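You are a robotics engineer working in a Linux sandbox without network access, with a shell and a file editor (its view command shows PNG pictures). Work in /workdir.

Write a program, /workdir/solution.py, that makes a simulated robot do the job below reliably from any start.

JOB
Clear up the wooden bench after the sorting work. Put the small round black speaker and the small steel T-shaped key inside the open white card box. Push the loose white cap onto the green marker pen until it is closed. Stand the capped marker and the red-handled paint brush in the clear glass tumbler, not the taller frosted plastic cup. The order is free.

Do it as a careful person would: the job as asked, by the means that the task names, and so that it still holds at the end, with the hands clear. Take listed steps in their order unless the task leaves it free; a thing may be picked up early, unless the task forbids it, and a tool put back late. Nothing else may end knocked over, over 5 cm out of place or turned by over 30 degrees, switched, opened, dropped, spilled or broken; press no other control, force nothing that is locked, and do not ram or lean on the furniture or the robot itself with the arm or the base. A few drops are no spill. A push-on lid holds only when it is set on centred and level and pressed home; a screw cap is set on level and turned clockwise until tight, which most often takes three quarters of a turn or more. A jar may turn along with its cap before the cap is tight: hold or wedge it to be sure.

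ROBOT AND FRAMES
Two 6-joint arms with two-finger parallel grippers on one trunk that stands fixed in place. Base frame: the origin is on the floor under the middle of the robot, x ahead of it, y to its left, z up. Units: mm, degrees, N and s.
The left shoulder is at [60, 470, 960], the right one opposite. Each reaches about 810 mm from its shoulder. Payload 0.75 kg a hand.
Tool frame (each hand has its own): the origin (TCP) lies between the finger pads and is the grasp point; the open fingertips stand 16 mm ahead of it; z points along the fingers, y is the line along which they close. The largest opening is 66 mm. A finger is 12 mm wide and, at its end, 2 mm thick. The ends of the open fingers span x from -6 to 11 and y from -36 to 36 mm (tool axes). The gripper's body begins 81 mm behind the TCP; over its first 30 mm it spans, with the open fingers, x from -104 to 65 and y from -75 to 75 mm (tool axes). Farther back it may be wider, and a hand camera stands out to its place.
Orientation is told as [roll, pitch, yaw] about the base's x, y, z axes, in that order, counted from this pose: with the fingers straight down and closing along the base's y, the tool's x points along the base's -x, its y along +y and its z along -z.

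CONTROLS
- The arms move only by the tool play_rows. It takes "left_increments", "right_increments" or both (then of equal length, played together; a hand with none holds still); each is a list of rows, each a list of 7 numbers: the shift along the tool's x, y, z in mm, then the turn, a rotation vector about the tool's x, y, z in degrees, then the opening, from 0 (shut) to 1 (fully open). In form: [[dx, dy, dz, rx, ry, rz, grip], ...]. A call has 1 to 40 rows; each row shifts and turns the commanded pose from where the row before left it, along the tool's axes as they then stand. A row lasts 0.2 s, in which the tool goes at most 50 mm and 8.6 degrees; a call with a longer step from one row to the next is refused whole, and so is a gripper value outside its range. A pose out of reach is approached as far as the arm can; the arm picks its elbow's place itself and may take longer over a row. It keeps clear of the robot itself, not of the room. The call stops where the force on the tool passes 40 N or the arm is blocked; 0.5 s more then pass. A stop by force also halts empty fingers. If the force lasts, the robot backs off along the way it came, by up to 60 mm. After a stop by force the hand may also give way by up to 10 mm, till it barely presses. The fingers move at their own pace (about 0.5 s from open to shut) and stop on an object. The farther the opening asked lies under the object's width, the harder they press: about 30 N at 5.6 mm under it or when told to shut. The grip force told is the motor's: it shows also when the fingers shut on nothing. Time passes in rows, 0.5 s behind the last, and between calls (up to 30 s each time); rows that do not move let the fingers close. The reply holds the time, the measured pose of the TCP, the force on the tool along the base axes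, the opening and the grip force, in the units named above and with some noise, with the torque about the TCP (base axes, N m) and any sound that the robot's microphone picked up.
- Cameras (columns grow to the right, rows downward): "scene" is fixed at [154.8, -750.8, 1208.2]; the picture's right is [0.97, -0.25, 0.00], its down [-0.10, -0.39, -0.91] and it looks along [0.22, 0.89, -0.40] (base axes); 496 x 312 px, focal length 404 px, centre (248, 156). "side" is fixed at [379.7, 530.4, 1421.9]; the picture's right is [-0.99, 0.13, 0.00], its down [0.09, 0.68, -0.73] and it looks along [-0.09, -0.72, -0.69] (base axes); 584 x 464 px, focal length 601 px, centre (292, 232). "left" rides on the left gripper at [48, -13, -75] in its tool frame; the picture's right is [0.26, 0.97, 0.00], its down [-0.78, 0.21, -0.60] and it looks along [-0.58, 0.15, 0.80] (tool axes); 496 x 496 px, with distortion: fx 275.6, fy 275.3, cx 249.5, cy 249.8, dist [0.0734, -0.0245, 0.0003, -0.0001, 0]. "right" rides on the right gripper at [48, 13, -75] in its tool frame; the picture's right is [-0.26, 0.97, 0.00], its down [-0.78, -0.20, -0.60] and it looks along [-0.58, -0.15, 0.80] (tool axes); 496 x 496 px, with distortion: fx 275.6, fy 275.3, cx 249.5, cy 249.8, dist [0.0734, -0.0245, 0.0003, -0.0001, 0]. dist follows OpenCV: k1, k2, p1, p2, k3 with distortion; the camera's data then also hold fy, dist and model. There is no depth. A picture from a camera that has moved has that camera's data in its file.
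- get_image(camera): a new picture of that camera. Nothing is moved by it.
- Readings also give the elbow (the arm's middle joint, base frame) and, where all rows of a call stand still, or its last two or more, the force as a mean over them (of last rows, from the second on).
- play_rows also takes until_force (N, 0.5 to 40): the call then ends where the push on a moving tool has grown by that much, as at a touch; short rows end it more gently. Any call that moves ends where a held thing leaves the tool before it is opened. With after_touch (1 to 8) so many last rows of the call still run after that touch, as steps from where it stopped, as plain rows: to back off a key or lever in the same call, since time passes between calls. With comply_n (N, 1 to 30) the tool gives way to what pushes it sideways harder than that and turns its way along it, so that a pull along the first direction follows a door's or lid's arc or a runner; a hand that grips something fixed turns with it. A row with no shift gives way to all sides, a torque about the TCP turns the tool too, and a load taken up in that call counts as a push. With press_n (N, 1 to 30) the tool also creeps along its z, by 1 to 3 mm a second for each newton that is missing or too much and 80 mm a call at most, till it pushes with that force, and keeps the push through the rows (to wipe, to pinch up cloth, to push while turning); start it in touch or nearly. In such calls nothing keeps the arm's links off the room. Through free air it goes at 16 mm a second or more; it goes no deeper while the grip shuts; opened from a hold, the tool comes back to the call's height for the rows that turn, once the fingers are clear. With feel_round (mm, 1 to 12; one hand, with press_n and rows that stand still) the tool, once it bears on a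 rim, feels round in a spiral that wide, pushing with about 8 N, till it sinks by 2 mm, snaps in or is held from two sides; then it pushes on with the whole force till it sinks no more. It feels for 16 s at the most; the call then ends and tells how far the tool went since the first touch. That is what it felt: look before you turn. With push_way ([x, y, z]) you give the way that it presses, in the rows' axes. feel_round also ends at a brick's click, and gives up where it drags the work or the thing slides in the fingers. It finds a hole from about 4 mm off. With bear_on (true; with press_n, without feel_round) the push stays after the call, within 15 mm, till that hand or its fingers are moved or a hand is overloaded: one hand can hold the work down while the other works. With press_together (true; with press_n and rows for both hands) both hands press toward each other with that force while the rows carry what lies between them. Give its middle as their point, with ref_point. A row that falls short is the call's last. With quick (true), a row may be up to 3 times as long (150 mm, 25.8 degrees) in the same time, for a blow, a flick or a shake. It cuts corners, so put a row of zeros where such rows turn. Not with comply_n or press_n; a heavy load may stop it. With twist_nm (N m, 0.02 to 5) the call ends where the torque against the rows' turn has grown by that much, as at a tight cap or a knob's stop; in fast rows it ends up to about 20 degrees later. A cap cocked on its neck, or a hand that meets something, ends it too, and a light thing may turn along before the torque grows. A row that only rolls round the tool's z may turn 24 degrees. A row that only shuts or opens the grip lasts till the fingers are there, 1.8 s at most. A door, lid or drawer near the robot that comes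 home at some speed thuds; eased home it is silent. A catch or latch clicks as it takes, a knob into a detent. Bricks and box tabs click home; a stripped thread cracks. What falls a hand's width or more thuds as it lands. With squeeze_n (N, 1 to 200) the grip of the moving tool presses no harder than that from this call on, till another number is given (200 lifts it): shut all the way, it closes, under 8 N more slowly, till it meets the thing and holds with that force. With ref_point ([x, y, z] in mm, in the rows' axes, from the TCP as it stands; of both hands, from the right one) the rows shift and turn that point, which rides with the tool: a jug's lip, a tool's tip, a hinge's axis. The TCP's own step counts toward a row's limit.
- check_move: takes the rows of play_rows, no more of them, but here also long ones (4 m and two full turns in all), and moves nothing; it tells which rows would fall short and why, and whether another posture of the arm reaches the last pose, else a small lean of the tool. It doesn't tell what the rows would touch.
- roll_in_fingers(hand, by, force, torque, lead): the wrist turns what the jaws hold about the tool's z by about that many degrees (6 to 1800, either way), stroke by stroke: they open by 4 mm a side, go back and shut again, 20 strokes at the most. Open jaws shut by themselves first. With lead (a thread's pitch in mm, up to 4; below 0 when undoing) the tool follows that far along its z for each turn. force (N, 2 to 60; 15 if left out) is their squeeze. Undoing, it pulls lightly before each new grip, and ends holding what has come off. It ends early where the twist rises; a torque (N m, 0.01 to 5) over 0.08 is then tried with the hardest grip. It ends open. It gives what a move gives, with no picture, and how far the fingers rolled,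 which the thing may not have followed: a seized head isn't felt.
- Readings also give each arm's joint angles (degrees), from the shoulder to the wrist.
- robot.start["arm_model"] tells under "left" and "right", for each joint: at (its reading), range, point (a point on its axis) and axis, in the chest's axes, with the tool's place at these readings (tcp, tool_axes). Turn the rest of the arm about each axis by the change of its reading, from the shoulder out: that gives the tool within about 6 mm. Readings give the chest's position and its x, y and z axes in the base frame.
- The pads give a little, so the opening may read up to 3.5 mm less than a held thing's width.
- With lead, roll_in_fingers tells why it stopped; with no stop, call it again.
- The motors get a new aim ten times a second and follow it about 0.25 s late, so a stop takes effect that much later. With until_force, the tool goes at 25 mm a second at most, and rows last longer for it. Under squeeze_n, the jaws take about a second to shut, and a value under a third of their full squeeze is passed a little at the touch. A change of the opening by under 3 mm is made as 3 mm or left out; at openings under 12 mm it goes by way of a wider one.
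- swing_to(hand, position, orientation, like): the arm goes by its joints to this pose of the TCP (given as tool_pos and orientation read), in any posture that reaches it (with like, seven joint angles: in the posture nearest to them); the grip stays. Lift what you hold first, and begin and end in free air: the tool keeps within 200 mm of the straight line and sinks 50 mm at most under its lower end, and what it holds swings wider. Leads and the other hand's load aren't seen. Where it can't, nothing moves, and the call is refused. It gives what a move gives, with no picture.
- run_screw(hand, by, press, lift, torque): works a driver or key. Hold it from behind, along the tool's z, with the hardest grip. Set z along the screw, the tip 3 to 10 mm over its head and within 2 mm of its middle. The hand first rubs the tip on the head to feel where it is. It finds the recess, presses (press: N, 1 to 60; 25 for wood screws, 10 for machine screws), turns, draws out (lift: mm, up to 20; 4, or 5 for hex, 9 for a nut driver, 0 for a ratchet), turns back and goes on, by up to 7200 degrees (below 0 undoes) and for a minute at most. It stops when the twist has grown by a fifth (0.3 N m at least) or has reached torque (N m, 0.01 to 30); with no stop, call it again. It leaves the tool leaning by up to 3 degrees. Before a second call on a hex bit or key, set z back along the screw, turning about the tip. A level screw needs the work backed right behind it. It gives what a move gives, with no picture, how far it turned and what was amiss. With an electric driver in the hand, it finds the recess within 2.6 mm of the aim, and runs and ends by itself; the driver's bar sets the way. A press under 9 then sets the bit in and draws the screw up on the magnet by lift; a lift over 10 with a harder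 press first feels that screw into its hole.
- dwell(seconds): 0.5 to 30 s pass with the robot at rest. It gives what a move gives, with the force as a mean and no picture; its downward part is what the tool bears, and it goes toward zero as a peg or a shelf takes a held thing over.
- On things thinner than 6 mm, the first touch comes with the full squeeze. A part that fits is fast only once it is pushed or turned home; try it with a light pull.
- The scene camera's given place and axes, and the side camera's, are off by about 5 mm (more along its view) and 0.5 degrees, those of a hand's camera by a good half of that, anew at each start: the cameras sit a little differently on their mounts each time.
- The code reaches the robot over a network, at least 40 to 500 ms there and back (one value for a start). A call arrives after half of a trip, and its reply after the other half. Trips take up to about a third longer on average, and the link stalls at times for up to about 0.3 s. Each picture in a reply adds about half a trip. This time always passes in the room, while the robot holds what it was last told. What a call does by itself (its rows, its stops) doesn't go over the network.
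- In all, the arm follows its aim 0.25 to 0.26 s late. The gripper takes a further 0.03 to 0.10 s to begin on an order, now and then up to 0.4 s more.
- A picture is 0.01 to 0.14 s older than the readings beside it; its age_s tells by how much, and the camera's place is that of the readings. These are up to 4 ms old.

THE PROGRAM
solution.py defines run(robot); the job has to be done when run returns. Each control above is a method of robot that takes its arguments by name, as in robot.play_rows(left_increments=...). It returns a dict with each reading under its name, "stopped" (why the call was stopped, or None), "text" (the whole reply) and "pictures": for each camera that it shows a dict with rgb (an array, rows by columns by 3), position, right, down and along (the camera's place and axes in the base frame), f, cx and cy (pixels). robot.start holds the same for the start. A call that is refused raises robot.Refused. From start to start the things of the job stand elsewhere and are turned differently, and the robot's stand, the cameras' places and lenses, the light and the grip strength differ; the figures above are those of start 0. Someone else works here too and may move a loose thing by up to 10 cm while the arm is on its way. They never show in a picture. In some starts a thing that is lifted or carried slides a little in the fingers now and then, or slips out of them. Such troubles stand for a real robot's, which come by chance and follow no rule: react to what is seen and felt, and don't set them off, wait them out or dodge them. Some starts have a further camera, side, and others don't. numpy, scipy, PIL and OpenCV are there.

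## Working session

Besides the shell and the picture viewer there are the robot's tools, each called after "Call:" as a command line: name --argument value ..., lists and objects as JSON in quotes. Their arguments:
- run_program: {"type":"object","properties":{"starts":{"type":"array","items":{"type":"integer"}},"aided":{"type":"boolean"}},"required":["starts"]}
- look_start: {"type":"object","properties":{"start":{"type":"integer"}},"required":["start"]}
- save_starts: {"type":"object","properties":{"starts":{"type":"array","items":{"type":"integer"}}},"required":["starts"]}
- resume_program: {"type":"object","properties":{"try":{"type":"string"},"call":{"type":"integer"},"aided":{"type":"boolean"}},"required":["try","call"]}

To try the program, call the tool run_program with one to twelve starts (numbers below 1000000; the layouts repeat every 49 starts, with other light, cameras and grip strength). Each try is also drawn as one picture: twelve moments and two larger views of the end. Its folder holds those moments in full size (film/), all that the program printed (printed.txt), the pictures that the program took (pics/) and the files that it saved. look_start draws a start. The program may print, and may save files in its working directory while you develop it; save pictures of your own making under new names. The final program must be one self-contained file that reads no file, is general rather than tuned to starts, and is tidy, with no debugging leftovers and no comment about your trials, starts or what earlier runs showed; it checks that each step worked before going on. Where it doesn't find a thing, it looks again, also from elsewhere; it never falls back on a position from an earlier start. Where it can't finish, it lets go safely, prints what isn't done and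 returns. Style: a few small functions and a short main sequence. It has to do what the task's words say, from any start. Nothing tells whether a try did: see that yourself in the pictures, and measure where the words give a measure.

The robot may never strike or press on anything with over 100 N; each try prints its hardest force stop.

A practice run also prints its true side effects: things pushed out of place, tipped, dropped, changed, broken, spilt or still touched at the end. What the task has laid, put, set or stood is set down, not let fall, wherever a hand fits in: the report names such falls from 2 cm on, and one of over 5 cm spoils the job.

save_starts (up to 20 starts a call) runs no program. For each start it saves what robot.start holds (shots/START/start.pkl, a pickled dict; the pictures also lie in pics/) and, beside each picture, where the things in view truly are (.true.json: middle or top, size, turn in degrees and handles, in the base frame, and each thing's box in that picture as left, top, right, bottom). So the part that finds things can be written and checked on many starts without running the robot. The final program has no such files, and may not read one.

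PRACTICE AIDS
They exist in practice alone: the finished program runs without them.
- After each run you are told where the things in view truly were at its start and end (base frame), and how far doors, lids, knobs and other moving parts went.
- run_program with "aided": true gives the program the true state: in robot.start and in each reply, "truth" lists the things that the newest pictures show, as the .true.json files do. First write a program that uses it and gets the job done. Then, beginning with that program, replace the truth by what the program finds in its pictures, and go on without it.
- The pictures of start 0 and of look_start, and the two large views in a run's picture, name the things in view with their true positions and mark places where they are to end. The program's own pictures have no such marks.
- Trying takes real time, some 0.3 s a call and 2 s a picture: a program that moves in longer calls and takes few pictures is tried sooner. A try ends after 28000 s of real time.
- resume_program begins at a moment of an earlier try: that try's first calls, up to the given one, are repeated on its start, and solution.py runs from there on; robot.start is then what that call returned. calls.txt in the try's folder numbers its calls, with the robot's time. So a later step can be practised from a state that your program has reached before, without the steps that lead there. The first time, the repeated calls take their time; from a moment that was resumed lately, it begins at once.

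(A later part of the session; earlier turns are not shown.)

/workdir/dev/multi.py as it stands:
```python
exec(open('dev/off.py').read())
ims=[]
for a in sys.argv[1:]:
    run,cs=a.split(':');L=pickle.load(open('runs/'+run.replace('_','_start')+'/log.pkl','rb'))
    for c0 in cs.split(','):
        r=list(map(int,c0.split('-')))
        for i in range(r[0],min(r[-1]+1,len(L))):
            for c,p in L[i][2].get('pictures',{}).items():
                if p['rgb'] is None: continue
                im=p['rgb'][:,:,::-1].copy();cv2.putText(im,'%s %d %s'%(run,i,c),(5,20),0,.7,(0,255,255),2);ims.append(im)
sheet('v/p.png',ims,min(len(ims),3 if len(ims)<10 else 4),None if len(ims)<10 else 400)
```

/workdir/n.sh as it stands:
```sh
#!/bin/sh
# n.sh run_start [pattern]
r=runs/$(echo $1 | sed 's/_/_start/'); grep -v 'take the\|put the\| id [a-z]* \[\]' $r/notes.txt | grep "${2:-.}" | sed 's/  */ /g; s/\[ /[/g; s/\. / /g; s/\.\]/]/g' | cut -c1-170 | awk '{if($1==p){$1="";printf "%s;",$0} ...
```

Call:
run_program --starts '[178,179,180,181,182,183,184,185,186,187,188,189]'

```text
start 178: the program ran to its end; ended at 602 s after 205 calls; force stops 0; side effects: none; picture: runs/034_start178/film.png
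truly, at the start (base frame, mm): small black speaker middle [388.0, -190.0, 742.0], turned -150.0 degrees; white card insert top [574.0, -44.0, 736.0], turned -161.0 degrees; small steel t key middle [462.0, -200.0, 738.0], turned -74.0 degrees; green marker middle [345.0, -25.0, 743.0], turned 0.0 degrees; glass tumbler middle [482.0, 101.0, 780.0], turned 83.0 degrees; narrow red paint brush middle [353.0, 256.0, 741.0], turned 88.0 degrees; marker cap middle [345.0, 102.0, 752.0], turned -90.0 degrees; frosted plastic cup middle [588.0, 110.0, 797.0], turned -90.0 degrees; pale grey light switch middle [427.0, -302.0, 740.0], turned -73.0 degrees; black three-way socket wrench middle [515.0, 285.0, 742.0], turned -90.0 degrees; black webbing strap middle [416.0, -338.0, 743.0], its own corners [[414.0, -465.0, 735.0], [406.0, -305.0, 747.0], [387.0, -282.0, 741.0], [384.0, -458.0, 735.0]], 88% lying open; black trim bar middle [570.0, -170.0, 741.0], turned 0.0 degrees; white card insert middle [574.0, -44.0, 763.0], turned -161.0 degrees; red perfume bottle middle [571.0, -271.0, 749.0], turned 35.0 degrees; perfume bottle sprayer middle [612.0, -242.0, 749.0], slid to -0.0 (shut 0.0, open 2.0); blue bottle opener middle [546.0, -343.0, 736.0], turned -150.0 degrees
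truly, at the end (base frame, mm): small black speaker middle [602.0, -21.0, 746.0], turned -158.0 degrees; white card insert top [574.0, -44.0, 736.0], turned -160.0 degrees; small steel t key middle [562.0, -44.0, 742.0], turned 16.0 degrees; green marker middle [466.0, 118.0, 801.0], turned -45.0 degrees; glass tumbler middle [482.0, 101.0, 780.0], turned 83.0 degrees; narrow red paint brush middle [467.0, 86.0, 818.0], turned -141.0 degrees; black webbing strap middle [416.0, -338.0, 743.0], its own corners [[414.0, -465.0, 735.0], [406.0, -305.0, 747.0], [387.0, -282.0, 741.0], [384.0, -458.0, 735.0]], 88% lying open; pale grey light switch middle [427.0, -302.0, 740.0], turned -73.0 degrees; marker cap middle [456.0, 121.0, 852.0], turned 51.0 degrees; black power adapter middle [451.0, -539.0, 749.0], turned 176.0 degrees; black three-way socket wrench middle [515.0, 285.0, 742.0], turned -90.0 degrees; big led bulb middle [520.0, -483.0, 765.0], turned -76.0 degrees; blue bottle opener middle [546.0, -343.0, 736.0], turned -150.0 degrees; red perfume bottle middle [571.0, -271.0, 749.0], turned 35.0 degrees; white power adapter middle [468.0, -643.0, 748.0], turned -79.0 degrees
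truly, parts that move: perfume bottle sprayer slides from 0 (shut) to 2 (open) mm: -0 at the start, -0 to -0 on the way, -0 at the end

start 179: the program ran to its end; ended at 606 s after 199 calls; force stops 0; side effects: none; picture: runs/034_start179/film.png
truly, at the start (base frame, mm): small black speaker middle [490.0, -205.0, 742.0], turned -123.0 degrees; white card insert top [615.0, -72.0, 736.0], turned 36.0 degrees; small steel t key middle [480.0, -127.0, 738.0], turned 23.0 degrees; green marker middle [395.0, -75.0, 743.0], turned 0.0 degrees; glass tumbler middle [550.0, 80.0, 780.0], turned -90.0 degrees; narrow red paint brush middle [446.0, 213.0, 741.0], turned 85.0 degrees; marker cap middle [395.0, 52.0, 752.0], turned -90.0 degrees; pale grey light switch middle [477.0, -352.0, 740.0], turned -73.0 degrees; white card insert middle [615.0, -72.0, 763.0], turned 36.0 degrees; frosted plastic cup middle [638.0, 60.0, 797.0], turned -90.0 degrees; black three-way socket wrench middle [565.0, 235.0, 742.0], turned -90.0 degrees; black webbing strap middle [466.0, -388.0, 743.0], its own corners [[464.0, -515.0, 735.0], [456.0, -355.0, 747.0], [437.0, -332.0, 741.0], [434.0, -508.0, 735.0]], 88% lying open; black trim bar middle [620.0, -220.0, 741.0], turned 0.0 degrees; red perfume bottle middle [621.0, -321.0, 749.0], turned 35.0 degrees
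truly, at the end (base frame, mm): small black speaker middle [647.0, -59.0, 750.0], turned 30.0 degrees; white card insert top [616.0, -72.0, 736.0], turned 36.0 degrees; small steel t key middle [614.0, -72.0, 742.0], turned 53.0 degrees; green marker middle [535.0, 98.0, 801.0], turned -65.0 degrees; glass tumbler middle [550.0, 80.0, 780.0], turned -90.0 degrees; narrow red paint brush middle [561.0, 59.0, 818.0], turned -76.0 degrees; black webbing strap middle [466.0, -388.0, 743.0], its own corners [[464.0, -515.0, 735.0], [456.0, -355.0, 747.0], [437.0, -332.0, 741.0], [434.0, -508.0, 735.0]], 88% lying open; pale grey light switch middle [477.0, -352.0, 740.0], turned -73.0 degrees; marker cap middle [535.0, 99.0, 853.0], turned -117.0 degrees; black three-way socket wrench middle [565.0, 235.0, 742.0], turned -90.0 degrees; big led bulb middle [570.0, -533.0, 765.0], turned -76.0 degrees; blue bottle opener middle [596.0, -393.0, 736.0], turned -150.0 degrees
truly, parts that move: perfume bottle sprayer slides from 0 (shut) to 2 (open) mm: -0 at the start, -0 to -0 on the way, -0 at the end

start 180: the program ran to its end; ended at 611 s after 207 calls; force stops 0; side effects: none; picture: runs/034_start180/film.png
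truly, at the start (base frame, mm): small black speaker middle [375.0, -214.0, 742.0], turned -88.0 degrees; white card insert top [587.0, -63.0, 736.0], turned -173.0 degrees; small steel t key middle [406.0, -86.0, 738.0], turned 96.0 degrees; green marker middle [345.0, -25.0, 743.0], turned 0.0 degrees; glass tumbler middle [500.0, 130.0, 780.0], turned -90.0 degrees; narrow red paint brush middle [384.0, 293.0, 741.0], turned 91.0 degrees; marker cap middle [345.0, 102.0, 752.0], turned -90.0 degrees; frosted plastic cup middle [588.0, 110.0, 797.0], turned -90.0 degrees; black three-way socket wrench middle [515.0, 285.0, 742.0], turned -90.0 degrees; pale grey light switch middle [427.0, -302.0, 740.0], turned -73.0 degrees; black webbing strap middle [416.0, -338.0, 743.0], its own corners [[414.0, -466.0, 735.0], [406.0, -305.0, 747.0], [387.0, -282.0, 741.0], [384.0, -459.0, 735.0]], 88% lying open
truly, at the end (base frame, mm): small black speaker middle [612.0, -48.0, 748.0], turned 69.0 degrees; white card insert top [587.0, -62.0, 736.0], turned -173.0 degrees; small steel t key middle [599.0, -55.0, 742.0], turned -19.0 degrees; green marker middle [498.0, 152.0, 800.0], turned 14.0 degrees; glass tumbler middle [500.0, 130.0, 780.0], turned -90.0 degrees; narrow red paint brush middle [481.0, 117.0, 818.0], turned -146.0 degrees; black webbing strap middle [416.0, -338.0, 743.0], its own corners [[414.0, -466.0, 735.0], [406.0, -305.0, 747.0], [387.0, -282.0, 741.0], [384.0, -459.0, 735.0]], 88% lying open; pale grey light switch middle [427.0, -302.0, 740.0], turned -73.0 degrees; marker cap middle [498.0, 153.0, 853.0], turned -95.0 degrees; black power adapter middle [451.0, -539.0, 749.0], turned 176.0 degrees; big led bulb middle [520.0, -483.0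, 765.0], turned -76.0 degrees; black three-way socket wrench middle [515.0, 285.0, 742.0], turned -90.0 degrees; blue bottle opener middle [545.0, -343.0, 736.0], turned -150.0 degrees; red perfume bottle middle [571.0, -271.0, 749.0], turned 35.0 degrees; white power adapter middle [468.0, -643.0, 748.0], turned -79.0 degrees
truly, parts that move: perfume bottle sprayer slides from 0 (shut) to 2 (open) mm: -0 at the start, -0 to -0 on the way, -0 at the end

start 181: the program ran to its end; ended at 572 s after 196 calls; force stops 0; side effects: none; picture: runs/034_start181/film.png
truly, at the start (base frame, mm): small black speaker middle [362.0, -202.0, 742.0], turned 23.0 degrees; small steel t key middle [420.0, -117.0, 738.0], turned 87.0 degrees; green marker middle [345.0, -25.0, 743.0], turned 0.0 degrees; glass tumbler middle [500.0, 130.0, 780.0], turned -90.0 degrees; narrow red paint brush middle [412.0, 170.0, 741.0], turned 85.0 degrees; marker cap middle [345.0, 102.0, 752.0], turned -90.0 degrees; white card insert middle [549.0, -48.0, 763.0], turned 131.0 degrees; pale grey light switch middle [427.0, -302.0, 740.0], turned -73.0 degrees; black webbing strap middle [416.0, -338.0, 743.0], its own corners [[414.0, -465.0, 735.0], [406.0, -305.0, 747.0], [387.0, -282.0, 741.0], [384.0, -458.0, 735.0]], 88% lying open; black trim bar middle [570.0, -170.0, 741.0], turned 0.0 degrees; red perfume bottle middle [571.0, -271.0, 749.0], turned 35.0 degrees; frosted plastic cup middle [588.0, 110.0, 797.0], turned -90.0 degrees; perfume bottle sprayer middle [612.0, -242.0, 749.0], slid to -0.0 (shut 0.0, open 2.0); blue bottle opener middle [546.0, -343.0, 736.0], turned -150.0 degrees; black three-way socket wrench middle [515.0, 285.0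, 742.0], turned -90.0 degrees
truly, at the end (base frame, mm): small black speaker middle [548.0, -51.0, 746.0], turned 150.0 degrees; small steel t key middle [564.0, -47.0, 742.0], turned -52.0 degrees; green marker middle [484.0, 151.0, 801.0], turned 142.0 degrees; glass tumbler middle [500.0, 130.0, 780.0], turned -90.0 degrees; narrow red paint brush middle [508.0, 104.0, 823.0], turned -69.0 degrees; black webbing strap middle [416.0, -338.0, 743.0], its own corners [[414.0, -465.0, 735.0], [406.0, -305.0, 747.0], [387.0, -282.0, 741.0], [384.0, -458.0, 735.0]], 88% lying open; pale grey light switch middle [427.0, -302.0, 740.0], turned -73.0 degrees; marker cap middle [479.0, 149.0, 853.0], turned 86.0 degrees; black power adapter middle [451.0, -539.0, 749.0], turned 176.0 degrees; big led bulb middle [520.0, -483.0, 765.0], turned -76.0 degrees; black three-way socket wrench middle [515.0, 285.0, 742.0], turned -90.0 degrees; blue bottle opener middle [546.0, -343.0, 736.0], turned -150.0 degrees; red perfume bottle middle [571.0, -271.0, 749.0], turned 35.0 degrees; white power adapter middle [468.0, -643.0, 748.0], turned -79.0 degrees
truly, parts that move: perfume bottle sprayer slides from 0 (shut) to 2 (open) mm: -0 at the start, -0 to -0 on the way, -0 at the end

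start 182: the program ran to its end; ended at 607 s after 201 calls; force stops 0; side effects: none; picture: runs/034_start182/film.png
truly, at the start (base frame, mm): small black speaker middle [395.0, -235.0, 742.0], turned 132.0 degrees; white card insert top [488.0, -102.0, 736.0], turned 172.0 degrees; small steel t key middle [460.0, -235.0, 738.0], turned -103.0 degrees; green marker middle [345.0, -75.0, 743.0], turned 0.0 degrees; glass tumbler middle [488.0, 63.0, 780.0], turned -175.0 degrees; narrow red paint brush middle [398.0, 113.0, 741.0], turned -84.0 degrees; marker cap middle [345.0, 52.0, 752.0], turned -90.0 degrees; frosted plastic cup middle [588.0, 60.0, 797.0], turned -90.0 degrees; white card insert middle [488.0, -102.0, 763.0], turned 172.0 degrees; pale grey light switch middle [427.0, -352.0, 740.0], turned -73.0 degrees; black three-way socket wrench middle [515.0, 235.0, 742.0], turned -90.0 degrees; black webbing strap middle [416.0, -388.0, 743.0], its own corners [[414.0, -515.0, 735.0], [406.0, -355.0, 747.0], [387.0, -332.0, 741.0], [384.0, -508.0, 735.0]], 88% lying open
truly, at the end (base frame, mm): small black speaker middle [490.0, -108.0, 748.0], turned -133.0 degrees; white card insert top [488.0, -102.0, 736.0], turned 172.0 degrees; small steel t key middle [470.0, -97.0, 742.0], turned 173.0 degrees; green marker middle [480.0, 86.0, 801.0], turned 156.0 degrees; glass tumbler middle [488.0, 63.0, 780.0], turned -175.0 degrees; narrow red paint brush middle [492.0, 40.0, 819.0], turned -95.0 degrees; black webbing strap middle [416.0, -388.0, 743.0], its own corners [[414.0, -515.0, 735.0], [406.0, -355.0, 747.0], [387.0, -332.0, 741.0], [384.0, -508.0, 735.0]], 88% lying open; pale grey light switch middle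 [427.0, -352.0, 740.0], turned -73.0 degrees; marker cap middle [479.0, 85.0, 853.0], turned 81.0 degrees; black power adapter middle [451.0, -589.0, 749.0], turned 176.0 degrees; black three-way socket wrench middle [515.0, 235.0, 742.0], turned -90.0 degrees; big led bulb middle [520.0, -533.0, 765.0], turned -76.0 degrees; blue bottle opener middle [546.0, -393.0, 736.0], turned -150.0 degrees; red perfume bottle middle [571.0, -321.0, 749.0], turned 35.0 degrees; blue plastic clip middle [474.0, -631.0, 744.0], turned -178.0 degrees
truly, parts that move: perfume bottle sprayer slides from 0 (shut) to 2 (open) mm: -0 at the start, -0 to -0 on the way, -0 at the end

start 183: the program ran to its end; ended at 610 s after 213 calls; force stops 0; side effects: none; picture: runs/034_start183/film.png
truly, at the start (base frame, mm): small black speaker middle [379.0, -171.0, 742.0], turned -38.0 degrees; white card insert top [500.0, -114.0, 736.0], turned 84.0 degrees; small steel t key middle [447.0, -245.0, 738.0], turned 148.0 degrees; green marker middle [345.0, -75.0, 743.0], turned 0.0 degrees; glass tumbler middle [500.0, 80.0, 780.0], turned -90.0 degrees; narrow red paint brush middle [425.0, 119.0, 741.0], turned 110.0 degrees; marker cap middle [345.0, 52.0, 752.0], turned -90.0 degrees; frosted plastic cup middle [588.0, 60.0, 797.0], turned -90.0 degrees; white card insert middle [500.0, -114.0, 763.0], turned 84.0 degrees; black three-way socket wrench middle [515.0, 235.0, 742.0], turned -90.0 degrees; pale grey light switch middle [427.0, -352.0, 740.0], turned -73.0 degrees; black webbing strap middle [416.0, -388.0, 743.0], its own corners [[414.0, -516.0, 735.0], [406.0, -355.0, 747.0], [387.0, -332.0, 741.0], [384.0, -509.0, 735.0]],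 88% lying open; black trim bar middle [570.0, -220.0, 741.0], turned 0.0 degrees; red perfume bottle middle [571.0, -321.0, 749.0], turned 35.0 degrees
truly, at the end (base frame, mm): small black speaker middle [489.0, -113.0, 748.0], turned -17.0 degrees; white card insert top [500.0, -114.0, 736.0], turned 84.0 degrees; small steel t key middle [499.0, -123.0, 742.0], turned 85.0 degrees; green marker middle [486.0, 98.0, 801.0], turned -84.0 degrees; glass tumbler middle [500.0, 80.0, 780.0], turned -90.0 degrees; narrow red paint brush middle [522.0, 87.0, 818.0], turned 18.0 degrees; black webbing strap middle [416.0, -388.0, 743.0], its own corners [[414.0, -516.0, 735.0], [406.0, -355.0, 747.0], [387.0, -332.0, 741.0], [384.0, -509.0, 735.0]], 88% lying open; pale grey light switch middle [427.0, -352.0, 740.0], turned -73.0 degrees; marker cap middle [485.0, 104.0, 853.0], turned -117.0 degrees; black power adapter middle [451.0, -589.0, 749.0], turned 176.0 degrees; big led bulb middle [520.0, -533.0, 765.0], turned -76.0 degrees; black three-way socket wrench middle [515.0, 235.0, 742.0], turned -90.0 degrees; blue bottle opener middle [545.0, -393.0, 736.0], turned -150.0 degrees; red perfume bottle middle [571.0, -321.0, 749.0], turned 35.0 degrees; blue plastic clip middle [473.0, -631.0, 744.0], turned -178.0 degrees
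truly, parts that move: perfume bottle sprayer slides from 0 (shut) to 2 (open) mm: -0 at the start, -0 to -0 on the way, -0 at the end
Trouble: the brush slipped out of the left hand

start 184: the program ran to its end; ended at 634 s after 212 calls; force stops 0; side effects: none; picture: runs/034_start184/film.png
truly, at the start (base frame, mm): small black speaker middle [443.0, -209.0, 742.0], turned 105.0 degrees; white card insert top [529.0, -56.0, 736.0], turned 174.0 degrees; small steel t key middle [406.0, -65.0, 738.0], turned 145.0 degrees; green marker middle [345.0, -25.0, 743.0], turned 0.0 degrees; glass tumbler middle [500.0, 130.0, 780.0], turned -90.0 degrees; narrow red paint brush middle [425.0, 170.0, 741.0], turned 110.0 degrees; marker cap middle [345.0, 102.0, 752.0], turned -90.0 degrees; frosted plastic cup middle [588.0, 110.0, 797.0], turned -90.0 degrees; white card insert middle [529.0, -56.0, 763.0], turned 174.0 degrees; pale grey light switch middle [427.0, -302.0, 740.0], turned -73.0 degrees; black webbing strap middle [416.0, -338.0, 743.0], its own corners [[414.0, -465.0, 735.0], [406.0, -305.0, 747.0], [387.0, -282.0, 741.0], [384.0, -458.0, 735.0]], 88% lying open; black trim bar middle [570.0, -170.0, 741.0], turned 0.0 degrees; black three-way socket wrench middle [515.0, 285.0, 742.0], turned -90.0 degrees; red perfume bottle middle [571.0, -271.0, 749.0], turned 35.0 degrees; perfume bottle sprayer middle [612.0, -242.0, 749.0], slid to -0.0 (shut 0.0, open 2.0); blue bottle opener middle [546.0, -343.0, 736.0], turned -150.0 degrees
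truly, at the end (base frame, mm): small black speaker middle [539.0, -50.0, 752.0], turned -139.0 degrees; white card insert top [529.0, -56.0, 736.0], turned 174.0 degrees; small steel t key middle [522.0, -49.0, 742.0], turned -2.0 degrees; green marker middle [477.0, 137.0, 800.0], turned 59.0 degrees; glass tumbler middle [500.0, 130.0, 780.0], turned -90.0 degrees; narrow red paint brush middle [510.0, 112.0, 818.0], turned -62.0 degrees; black webbing strap middle [416.0, -340.0, 743.0], its own corners [[414.0, -466.0, 735.0], [403.0, -310.0, 746.0], [384.0, -286.0, 740.0], [384.0, -458.0, 735.0]], 88% lying open; pale grey light switch middle [427.0, -302.0, 740.0], turned -73.0 degrees; marker cap middle [476.0, 137.0, 853.0], turned 22.0 degrees; black power adapter middle [451.0, -539.0, 749.0], turned 176.0 degrees; black three-way socket wrench middle [515.0, 285.0, 742.0], turned -90.0 degrees; big led bulb middle [520.0, -483.0, 765.0], turned -76.0 degrees; blue plastic clip middle [474.0, -581.0, 744.0], turned -178.0 degrees; blue bottle opener middle [546.0, -343.0, 736.0], turned -150.0 degrees; red perfume bottle middle [571.0, -271.0, 749.0], turned 35.0 degrees; round yellow sticker middle [468.0, -644.0, 762.0], its own corners [[455.0, -635.0, 762.0], [459.0, -657.0, 762.0], [485.0, -652.0, 762.0], [481.0, -630.0, 762.0]], 100% lying open
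truly, parts that move: perfume bottle sprayer slides from 0 (shut) to 2 (open) mm: -0 at the start, -0 to -0 on the way, -0 at the end

start 185: the program ran to its end; ended at 624 s after 210 calls; force stops 0; side effects: none; picture: runs/034_start185/film.png
truly, at the start (base frame, mm): small black speaker middle [373.0, -213.0, 742.0], turned 179.0 degrees; white card insert top [570.0, -11.0, 736.0], turned 91.0 degrees; small steel t key middle [435.0, -35.0, 738.0], turned -120.0 degrees; green marker middle [345.0, -25.0, 743.0], turned 0.0 degrees; glass tumbler middle [500.0, 130.0, 780.0], turned -90.0 degrees; narrow red paint brush middle [425.0, 170.0, 741.0], turned 110.0 degrees; marker cap middle [345.0, 102.0, 752.0], turned -90.0 degrees; pale grey light switch middle [427.0, -302.0, 740.0], turned -73.0 degrees; black webbing strap middle [416.0, -338.0, 743.0], its own corners [[414.0, -465.0, 735.0], [406.0, -305.0, 747.0], [387.0, -282.0, 741.0], [384.0, -458.0, 735.0]], 88% lying open; frosted plastic cup middle [588.0, 110.0, 797.0], turned -90.0 degrees; black trim bar middle [570.0, -170.0, 741.0], turned 0.0 degrees; white card insert middle [570.0, -11.0, 763.0], turned 91.0 degrees; black three-way socket wrench middle [515.0, 285.0, 742.0], turned -90.0 degrees; red perfume bottle middle [571.0, -271.0, 749.0], turned 35.0 degrees; perfume bottle sprayer middle [612.0, -242.0, 749.0], slid to -0.0 (shut 0.0, open 2.0); blue bottle opener middle [546.0, -343.0, 736.0], turned -150.0 degrees
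truly, at the end (base frame, mm): small black speaker middle [576.0, 23.0, 752.0], turned 50.0 degrees; white card insert top [566.0, -15.0, 736.0], turned 92.0 degrees; small steel t key middle [591.0, -16.0, 742.0], turned 102.0 degrees; green marker middle [483.0, 137.0, 801.0], turned 99.0 degrees; glass tumbler middle [500.0, 130.0, 780.0], turned -90.0 degrees; narrow red paint brush middle [519.0, 140.0, 818.0], turned 36.0 degrees; black webbing strap middle [416.0, -338.0, 743.0], its own corners [[414.0, -465.0, 735.0], [406.0, -305.0, 747.0], [387.0, -282.0, 741.0], [384.0, -458.0, 735.0]], 88% lying open; pale grey light switch middle [427.0, -302.0, 740.0], turned -73.0 degrees; marker cap middle [482.0, 138.0, 853.0], turned -59.0 degrees; black power adapter middle [451.0, -539.0, 749.0], turned 176.0 degrees; black three-way socket wrench middle [515.0, 285.0, 742.0], turned -90.0 degrees; big led bulb middle [520.0, -483.0, 765.0], turned -76.0 degrees; blue plastic clip middle [474.0, -581.0, 744.0], turned -178.0 degrees; blue bottle opener middle [546.0, -343.0, 736.0], turned -150.0 degrees; round yellow sticker middle [468.0, -644.0, 762.0], its own corners [[455.0, -635.0, 762.0], [459.0, -657.0, 762.0], [485.0, -652.0, 762.0], [481.0, -630.0, 762.0]], 100% lying open; red perfume bottle middle [571.0, -271.0, 749.0], turned 35.0 degrees
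truly, parts that move: perfume bottle sprayer slides from 0 (shut) to 2 (open) mm: -0 at the start, -0 to -0 on the way, -0 at the end

start 186: the program ran to its end; ended at 609 s after 207 calls; force stops 0; side effects: none; picture: runs/034_start186/film.png
truly, at the start (base frame, mm): small black speaker middle [455.0, -129.0, 742.0], turned -125.0 degrees; white card insert top [514.0, -19.0, 736.0], turned -31.0 degrees; small steel t key middle [495.0, -209.0, 738.0], turned 152.0 degrees; green marker middle [395.0, -25.0, 743.0], turned 0.0 degrees; glass tumbler middle [550.0, 130.0, 780.0], turned -90.0 degrees; narrow red paint brush middle [419.0, 251.0, 741.0], turned -108.0 degrees; marker cap middle [395.0, 102.0, 752.0], turned -90.0 degrees; white card insert middle [514.0, -19.0, 763.0], turned -31.0 degrees; frosted plastic cup middle [638.0, 110.0, 797.0], turned -90.0 degrees; black three-way socket wrench middle [565.0, 285.0, 742.0], turned -90.0 degrees; pale grey light switch middle [477.0, -302.0, 740.0], turned -73.0 degrees; black webbing strap middle [466.0, -338.0, 743.0], its own corners [[464.0, -465.0, 735.0], [456.0, -305.0, 747.0], [437.0, -282.0, 741.0], [434.0, -458.0, 735.0]], 88% lying open
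truly, at the end (base frame, mm): small black speaker middle [545.0, -21.0, 752.0], turned 14.0 degrees; white card insert top [514.0, -19.0, 736.0], turned -30.0 degrees; small steel t key middle [512.0, 5.0, 742.0], turned -38.0 degrees; green marker middle [533.0, 139.0, 801.0], turned 152.0 degrees; glass tumbler middle [550.0, 130.0, 780.0], turned -90.0 degrees; narrow red paint brush middle [541.0, 119.0, 821.0], turned -119.0 degrees; black webbing strap middle [466.0, -338.0, 743.0], its own corners [[464.0, -465.0, 735.0], [456.0, -305.0, 747.0], [437.0, -282.0, 741.0], [434.0, -458.0, 735.0]], 88% lying open; pale grey light switch middle [477.0, -302.0, 740.0], turned -73.0 degrees; marker cap middle [529.0, 139.0, 853.0], turned 94.0 degrees; black power adapter middle [501.0, -539.0, 749.0], turned 176.0 degrees; big led bulb middle [570.0, -483.0, 765.0], turned -76.0 degrees; black three-way socket wrench middle [565.0, 285.0, 742.0], turned -90.0 degrees; blue plastic clip middle [524.0, -581.0, 744.0], turned -178.0 degrees
truly, parts that move: perfume bottle sprayer slides from 0 (shut) to 2 (open) mm: -0 at the start, -0 to -0 on the way, -0 at the end

start 187: the program ran to its end; ended at 714 s after 257 calls; force stops 0; side effects: none; picture: runs/034_start187/film.png
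truly, at the start (base frame, mm): small black speaker middle [370.0, -129.0, 742.0], turned 34.0 degrees; white card insert top [460.0, -43.0, 736.0], turned 80.0 degrees; small steel t key middle [426.0, -210.0, 738.0], turned -12.0 degrees; green marker middle [345.0, -25.0, 743.0], turned 0.0 degrees; glass tumbler middle [500.0, 130.0, 780.0], turned -90.0 degrees; narrow red paint brush middle [377.0, 209.0, 741.0], turned -73.0 degrees; marker cap middle [345.0, 102.0, 752.0], turned -90.0 degrees; white card insert middle [460.0, -43.0, 763.0], turned 80.0 degrees; pale grey light switch middle [427.0, -302.0, 740.0], turned -73.0 degrees; frosted plastic cup middle [588.0, 110.0, 797.0], turned -90.0 degrees; black webbing strap middle [416.0, -338.0, 743.0], its own corners [[414.0, -466.0, 735.0], [406.0, -305.0, 747.0], [387.0, -282.0, 741.0], [384.0, -459.0, 735.0]], 88% lying open; black three-way socket wrench middle [515.0, 285.0, 742.0], turned -90.0 degrees; black trim bar middle [570.0, -170.0, 741.0], turned 0.0 degrees; red perfume bottle middle [571.0, -271.0, 749.0], turned 35.0 degrees; perfume bottle sprayer middle [612.0, -242.0, 749.0], slid to -0.0 (shut 0.0, open 2.0); blue bottle opener middle [545.0, -343.0, 736.0], turned -150.0 degrees
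truly, at the end (base frame, mm): small black speaker middle [470.0, -41.0, 748.0], turned 28.0 degrees; white card insert top [460.0, -43.0, 736.0], turned 80.0 degrees; small steel t key middle [459.0, -42.0, 742.0], turned 84.0 degrees; green marker middle [479.0, 136.0, 800.0], turned 44.0 degrees; glass tumbler middle [500.0, 130.0, 780.0], turned -90.0 degrees; narrow red paint brush middle [523.0, 135.0, 818.0], turned 22.0 degrees; black webbing strap middle [416.0, -338.0, 743.0], its own corners [[414.0, -466.0, 735.0], [406.0, -305.0, 747.0], [387.0, -282.0, 741.0], [384.0, -459.0, 735.0]], 88% lying open; pale grey light switch middle [427.0, -302.0, 740.0], turned -73.0 degrees; marker cap middle [479.0, 137.0, 853.0], turned -73.0 degrees; black power adapter middle [451.0, -539.0, 749.0], turned 176.0 degrees; black three-way socket wrench middle [515.0, 285.0, 742.0], turned -90.0 degrees; big led bulb middle [520.0, -483.0, 765.0], turned -76.0 degrees; blue bottle opener middle [545.0, -343.0, 736.0], turned -150.0 degrees; round yellow sticker middle [468.0, -644.0, 762.0], its own corners [[455.0, -635.0, 762.0], [459.0, -657.0, 762.0], [485.0, -652.0, 762.0], [480.0, -630.0, 762.0]], 100% lying open; red perfume bottle middle [571.0, -271.0, 749.0], turned 35.0 degrees; white power adapter middle [468.0, -643.0, 748.0], turned -79.0 degrees
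truly, parts that move: perfume bottle sprayer slides from 0 (shut) to 2 (open) mm: -0 at the start, -0 to -0 on the way, -0 at the end
Trouble: the fingers missed the key
Trouble: the key was not where it had been seen
Trouble: no hand can bring the key to the box

start 188: the program ran to its end; ended at 654 s after 210 calls; force stops 0; side effects: none; picture: runs/034_start188/film.png
truly, at the start (base frame, mm): small black speaker middle [395.0, -107.0, 742.0], turned -75.0 degrees; white card insert top [555.0, -12.0, 736.0], turned 124.0 degrees; small steel t key middle [461.0, -158.0, 738.0], turned -103.0 degrees; green marker middle [345.0, -25.0, 743.0], turned 0.0 degrees; glass tumbler middle [500.0, 130.0, 780.0], turned -90.0 degrees; narrow red paint brush middle [402.0, 233.0, 741.0], turned -96.0 degrees; marker cap middle [345.0, 102.0, 752.0], turned -90.0 degrees; frosted plastic cup middle [588.0, 110.0, 797.0], turned -90.0 degrees; black three-way socket wrench middle [515.0, 285.0, 742.0], turned -90.0 degrees; pale grey light switch middle [427.0, -302.0, 740.0], turned -73.0 degrees; black webbing strap middle [416.0, -338.0, 743.0], its own corners [[414.0, -466.0, 735.0], [406.0, -305.0, 747.0], [387.0, -282.0, 741.0], [384.0, -459.0, 735.0]], 88% lying open; white card insert middle [555.0, -12.0, 763.0], turned 124.0 degrees; black trim bar middle [570.0, -170.0, 741.0], turned 0.0 degrees; red perfume bottle middle [571.0, -271.0, 749.0], turned 35.0 degrees; perfume bottle sprayer middle [612.0, -242.0, 749.0], slid to -0.0 (shut 0.0, open 2.0); blue bottle opener middle [545.0, -343.0, 736.0], turned -150.0 degrees
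truly, at the end (base frame, mm): small black speaker middle [560.0, 5.0, 746.0], turned -33.0 degrees; white card insert top [555.0, -13.0, 736.0], turned 123.0 degrees; small steel t key middle [562.0, -25.0, 742.0], turned 34.0 degrees; green marker middle [485.0, 148.0, 801.0], turned 149.0 degrees; glass tumbler middle [500.0, 130.0, 780.0], turned -90.0 degrees; narrow red paint brush middle [490.0, 109.0, 819.0], turned -117.0 degrees; black webbing strap middle [416.0, -338.0, 743.0], its own corners [[414.0, -466.0, 735.0], [406.0, -305.0, 747.0], [387.0, -282.0, 741.0], [384.0, -459.0, 735.0]], 88% lying open; marker cap middle [480.0, 154.0, 853.0], turned -154.0 degrees; pale grey light switch middle [427.0, -302.0, 740.0], turned -73.0 degrees; black power adapter middle [451.0, -539.0, 749.0], turned 176.0 degrees; big led bulb middle [520.0, -483.0, 765.0], turned -76.0 degrees; black three-way socket wrench middle [515.0, 285.0, 742.0], turned -90.0 degrees; blue plastic clip middle [473.0, -581.0, 744.0], turned -178.0 degrees; blue bottle opener middle [545.0, -343.0, 736.0], turned -150.0 degrees; red perfume bottle middle [571.0, -271.0, 749.0], turned 35.0 degrees; round yellow sticker middle [468.0, -644.0, 762.0], its own corners [[455.0, -635.0, 762.0], [459.0, -657.0, 762.0], [485.0, -652.0, 762.0], [480.0, -630.0, 762.0]], 100% lying open
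truly, parts that move: perfume bottle sprayer slides from 0 (shut) to 2 (open) mm: -0 at the start, -0 to -0 on the way, -0 at the end

start 189: the program ran to its end; ended at 570 s after 200 calls; force stops 0; side effects: none; picture: runs/034_start189/film.png
truly, at the start (base frame, mm): small black speaker middle [436.0, -181.0, 742.0], turned 142.0 degrees; white card insert top [560.0, -156.0, 736.0], turned 3.0 degrees; small steel t key middle [387.0, -308.0, 738.0], turned 147.0 degrees; green marker middle [345.0, -125.0, 743.0], turned 0.0 degrees; glass tumbler middle [500.0, 30.0, 780.0], turned -90.0 degrees; narrow red paint brush middle [425.0, 69.0, 741.0], turned 110.0 degrees; marker cap middle [345.0, 2.0, 752.0], turned -90.0 degrees; frosted plastic cup middle [588.0, 10.0, 797.0], turned -90.0 degrees; pale grey light switch middle [427.0, -402.0, 740.0], turned -73.0 degrees; black three-way socket wrench middle [515.0, 185.0, 742.0], turned -90.0 degrees; black webbing strap middle [416.0, -438.0, 743.0], its own corners [[414.0, -566.0, 735.0], [406.0, -405.0, 747.0], [387.0, -382.0, 741.0], [384.0, -559.0, 735.0]], 88% lying open; white card insert middle [560.0, -156.0, 763.0], turned 3.0 degrees; black trim bar middle [570.0, -270.0, 741.0], turned 0.0 degrees; red perfume bottle middle [571.0, -371.0, 749.0], turned 35.0 degrees
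truly, at the end (base frame, mm): small black speaker middle [563.0, -162.0, 750.0], turned -109.0 degrees; white card insert top [560.0, -156.0, 736.0], turned 3.0 degrees; small steel t key middle [547.0, -152.0, 742.0], turned 4.0 degrees; green marker middle [482.0, 46.0, 800.0], turned 117.0 degrees; glass tumbler middle [500.0, 30.0, 780.0], turned -90.0 degrees; narrow red paint brush middle [523.0, 25.0, 818.0], turned -5.0 degrees; black webbing strap middle [416.0, -438.0, 743.0], its own corners [[414.0, -566.0, 735.0], [406.0, -405.0, 747.0], [387.0, -382.0, 741.0], [384.0, -559.0, 735.0]], 88% lying open; pale grey light switch middle [427.0, -402.0, 740.0], turned -73.0 degrees; red perfume bottle middle [571.0, -371.0, 749.0], turned 35.0 degrees; blue bottle opener middle [545.0, -443.0, 736.0], turned -150.0 degrees; black three-way socket wrench middle [515.0, 185.0, 742.0], turned -90.0 degrees; marker cap middle [481.0, 46.0, 853.0], turned 20.0 degrees; big led bulb middle [520.0, -583.0, 765.0], turned -76.0 degrees; black power adapter middle [451.0, -639.0, 749.0], turned 176.0 degrees; black trim bar middle [570.0, -270.0, 741.0], turned 0.0 degrees
truly, parts that move: perfume bottle sprayer slides from 0 (shut) to 2 (open) mm: -0 at the start, -0 to -0 on the way, -0 at the end
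```

```bash
cd /workdir; ls runs | tail -14; for s in 183 187 185; do echo == $s; ./n.sh 034_$s; done
```

```text
033_start176
033_start177
034_start178
034_start179
034_start180
034_start181
034_start182
034_start183
034_start184
034_start185
034_start186
034_start187
034_start188
034_start189
== 183
 |66 id marker [0.5, 0.23]; id brush [0.75]; id box [0.26, 0.03, 0.03]; id tumbler [0.6]; id cup [0.06]; id speaker [0.91]; id cap [0.53]; id key [0.38]; |68 look key 0.98 [0.9 0.4]; |71 at [0.1 0.2 0.2]; |72 width 4.8 5.2; |74 load key 0.92 [2.3 2.3] 2; |76 look box 1.0 [1.2 0.3]; load key 0.83 [1.7 2.2] 2; |79 put [0.3 0.3 -0.3]; |80 put [-1 0.9 -1 ]; |81 put [-0.3 0.9 0.5]; |82 look box 0.94 [0.4 0.2]; |86 look box 0.98 [0.2 0.2]; inside key 0.85 [-12 -1 0] 88; |88 look speaker 1.0 [0.5 1.2]; |92 at [-1.3 2 0.9]; |93 width 36.7 40.0; |95 load speaker 0.94 [1.6 2.4] 2; |97 look box 0.87 [0.3 0.1]; load speaker 0.97 [0.4 0.4] 2; |100 put [0.9 0 -0.3]; |101 put [2.1 0.9 1.8]; |102 put [-2.7 -1.4 -1.1]; |103 look box 0.91 [0.5 0.2]; |107 look box 0.94 [0.4 0.1]; inside speaker 0.87 [0 16 3] 47; |109 look marker 1.0 [0.1 0.2]; |112 at [0.9 0.7 2.3]; |113 width 15.6 17.0; |115 load marker 0.95 [1 0.9] 2; |118 look cap 0.92 [0.8 1.1]; |122 at [0.4 0.5 0.1]; |123 width 16.7 17.0; |125 load cap 1.0 [0.4 2.2] 2; bring the hands together [112 -6 110 97 65 22 -32] 8.0; |130 load marker 0.84 [0.9 1.1] 2; across 1.2; load cap 1.0 [0.8 1 ] 2; across 0.3; |133 across 0.3; across 0.7; |143 enter [0.7 0.9 5.9]; |147 press snap 17.5 [11.4 11.4 11.7 12.9] [15.6, 15.6]; |153 look tumbler 0.83 [0.5 2 ]; load capped marker 0.93 [1.2 0.7] 2; |156 put [-0.1 -1.2 0.5]; |157 put [0.4 -0.1 -1.2]; |158 put [1.5 1.1 0.2]; |159 look tumbler 0.91 [0.9 1 ]; |164 look tumbler 0.9 [0.6 1.4]; |167 look tumbler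 0.7 [1.8 1.3]; inside capped marker 0.88 [-8 10 12] 11; |169 look brush 0.94 [0.6 0 ]; |174 at [0.4 -1.7 1.6]; |175 width 29.6 31.4; |176 TROUBLE the brush slipped out of the left hand; |186 id brush [0.76]; |188 look brush 0.94 [0.3 0 ]; |191 at [1.1 -0.9 1.7]; |192 width 29.6 31.4; |194 load brush 0.93 [1 1] 2; |197 look tumbler 0.77 [1.4 3.4]; load brush 0.89 [3 0.3] 2; |200 put [-0.2 -0.1 -0.2]; |201 put [-0.8 -0.6 -0.5]; |202 put [0.4 -0.4 0.3]; |203 look tumbler 0.74 [1.4 1.1]; |208 look tumbler 0.96 [2.3 0.1]; |212 look tumbler 0.83 [2.4 1.2]; inside brush 0.4 [-4 -10 14] 21;
== 187
 |68 id marker [0.42, 0.21]; id brush [0.69]; id box [0.4]; id tumbler [0.61]; id cup [0.08]; id speaker [0.93]; id cap [0.58]; id key [0.35]; |71 look key 0.69 [1.2 1.3]; |74 at [-0.2 -0.1 -0.2]; |75 width 0.0 5.2; |77 TROUBLE the fingers missed the key; |80 look key 0.0 [1.1 6.5]; |90 id key [0.23]; TROUBLE the key was not where it had been seen; TROUBLE no hand can bring the key to the box; push the key clear [299 14 57 260 16 -1] 27.5; |93 look key 0.78 [1 1.7]; |112 id key [0.29]; |114 look key 0.91 [0.5 0.2]; |121 at [0.7 -0.2 -0 ]; |122 width 5.1 5.2; |124 load key 0.98 [2 3.1] 2; |126 look box 0.94 [0.2 0 ]; load key 0.97 [1.1 1 ] 2; |129 put [-1.4 -1.8 1.4]; |130 put [2.2 -0.7 1.3]; |131 put [-0.3 0.3 -3.5]; |132 unseen box; |136 look box 0.96 [0.2 0.1]; inside key 0.69 [-1 0 2] 86; |138 look speaker 1.0 [0.2 2 ]; |143 at [-0.9 1.2 0.6]; |144 width 36.3 40.0; |146 load speaker 0.98 [2.6 2.2] 2; |148 look box 0.86 [0.5 0.3]; load speaker 0.98 [0.5 0.9] 2; |151 put [-0.6 -1.9 -1.2]; |152 put [1.1 -0.7 0.8]; |153 put [-2.3 -0.8 -1.4]; |154 look box 0.96 [0.8 0 ]; |158 look box 0.97 [0.7 0.2]; inside speaker 0.97 [4 -13 2] 11; |160 look marker 1.0 [0.3 0.1]; |165 at [-1.9 0.3 0.9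]; |166 width 15.6 17.0; |168 load marker 0.95 [1.7 1.2] 2; |171 look cap 0.94 [0.5 2.6]; |176 at [-0.7 0.5 1.8]; |177 width 16.0 17.0; |179 load cap 0.85 [2.1 2.5] 2; bring the hands together [139 6 118 101 52 24 -126] 10.2; |184 load marker 0.83 [0.8 1.2] 2; across 0.8; load cap 0.9 [1.6 1.4] 2; across 2.4; |187 across 0.7; across 0.4; |202 enter [0.2 -0.1 8.4]; |206 press snap 17.5 [12.1 12.9 12.8 14 ] [15.6, 16.0]; |213 look tumbler 0.85 [0.6 0.3]; load capped marker 0.87 [1.5 1.4] 2; |216 put [-0 0 1.7]; |217 put [-0.3 -0.5 0.9]; |218 put [0.8 -0.5 -0.8]; |219 look tumbler 1.0 [0 1.2]; |224 look tumbler 0.9 [0.8 0.2]; |227 look tumbler 0.87 [1.9 0.8]; inside capped marker 0.91 [-10 -1 13] 1; |229 look brush 0.98 [0.4 0.1]; |236 at [0.8 -0.7 1.4]; |237 width 29.6 31.4; |239 load brush 0.95 [0.8 0.8] 2; |242 look tumbler 0.79 [1.1 3.1]; load brush 0.91 [0.2 0.3] 2; |245 put [2.3 0.1 1.4]; |246 put [0.5 0.2 -0.8]; |247 put [0.4 -1.4 0.7]; |248 look tumbler 0.84 [0.7 0.6]; |253 look tumbler 0.89 [1.8 1.2]; |256 look tumbler 0.5 [1 0.3]; inside brush 0.41 [-7 -8 26] 37;
== 185
 |69 id marker [0.43, 0.19]; id brush [0.72]; id box [0.14]; id tumbler [0.5]; id cup [0.05]; id speaker [0.89]; id cap [0.56]; id key [0.3]; |71 look key 0.93 [0.9 1.8]; |78 at [-1.3 -0.5 0.6]; |79 width 4.8 5.2; |81 load key 0.94 [0.7 1.4] 2; |83 look box 0.94 [0.9 0.4]; load key 0.94 [4.3 2.7] 2; |86 put [0.8 0.4 2.1]; |87 put [-0.9 1.2 0.3]; |88 put [0.6 -0.8 -1.1]; |89 look box 0.94 [0.9 0.3]; |93 look box 1.0 [0.8 0.6]; inside key 0.72 [-4 -28 -2] 80; |96 look speaker 1.0 [0.3 0.1]; |99 at [0.3 -0.1 2.5]; |100 width 36.1 40.0; |102 load speaker 0.95 [0.9 2.2] 2; |104 look box 0.87 [0.2 1 ]; load speaker 1.0 [2.5 0.5] 2; |107 put [-0.9 0.9 -1 ]; |108 put [1.3 -0.3 0.6]; |109 put [-0.5 -0.5 -0.6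]; |110 look box 0.62 [6.8 1.5]; |114 look box 1.0 [1.2 2 ]; inside speaker 0.82 [37 -11 0] 6; |116 look marker 1.0 [0.3 0.2]; |120 at [0.7 -0.3 2 ]; |121 width 15.5 17.0; |123 load marker 0.98 [1.3 0.9] 2; |126 look cap 0.92 [0.8 2.3]; |132 at [-0.9 -1.1 -0.2]; |133 width 17.6 17.0; |135 load cap 0.93 [5.1 2.9] 2; bring the hands together [125 -38 131 94 69 29 -148] 9.1; |140 load marker 0.82 [1.6 2.5] 2; across 0.7; load cap 0.95 [0.5 1 ] 2; across 5.8; |143 across 0.3; across 0.5; |157 enter [0.3 -0.6 4.2]; |162 press snap 20.0 [12.3 12.3 12.4 12.5 13.3] [15.5, 17.6]; |168 look tumbler 0.9 [0.9 1.6]; load capped marker 0.85 [2.3 2.7] 2; |171 put [0 0.4 -0.4]; |172 put [-0.1 -0.6 0.6]; |173 put [0.7 0.2 -0.5]; |174 look tumbler 0.8 [0.4 1.8]; |179 look tumbler 0.94 [2.1 0.1]; |182 look tumbler 0.75 [2.6 1.5]; inside capped marker 0.86 [-12 2 12] 12; |184 look brush 0.99 [0.3 0.2]; |187 at [0.3 -0.9 2.3]; |188 width 29.6 31.4; |190 load brush 0.87 [2.2 0.5] 2; |193 look tumbler 0.75 [1.6 0.7]; load brush 0.84 [0.6 0.2] 2; |196 put [1.5 0.4 1.7]; |197 put [-1.1 0.9 -1.6]; |198 put [0 -0.9 -0.8]; |199 look tumbler 0.7 [0.7 4.3]; |204 look tumbler 0.84 [1.4 0.8]; |207 look tumbler 0.61 [1.2 4.2]; inside brush 0.24 [-4 5 16] 24; |209 look tumbler 0.62 [0.6 0.2]; inside brush 0.51 [-9 -11 25] 35;
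```

```bash
cd /workdir; export OMP_NUM_THREADS=1; python3 dev/multi.py 034_187:71,80,93,114; sed -n 70,82p runs/034_start187/calls.txt | cut -c1-200
```

```text
70 238.0 s play_rows
71 238.1 s get_image
72 240.5 s play_rows
73 242.6 s play_rows
74 244.2 s play_rows
75 246.0 s play_rows
76 247.4 s play_rows
77 249.2 s play_rows
78 251.7 s play_rows
79 264.8 s play_rows
80 264.9 s get_image
81 267.8 s play_rows
82 267.9 s get_image
```

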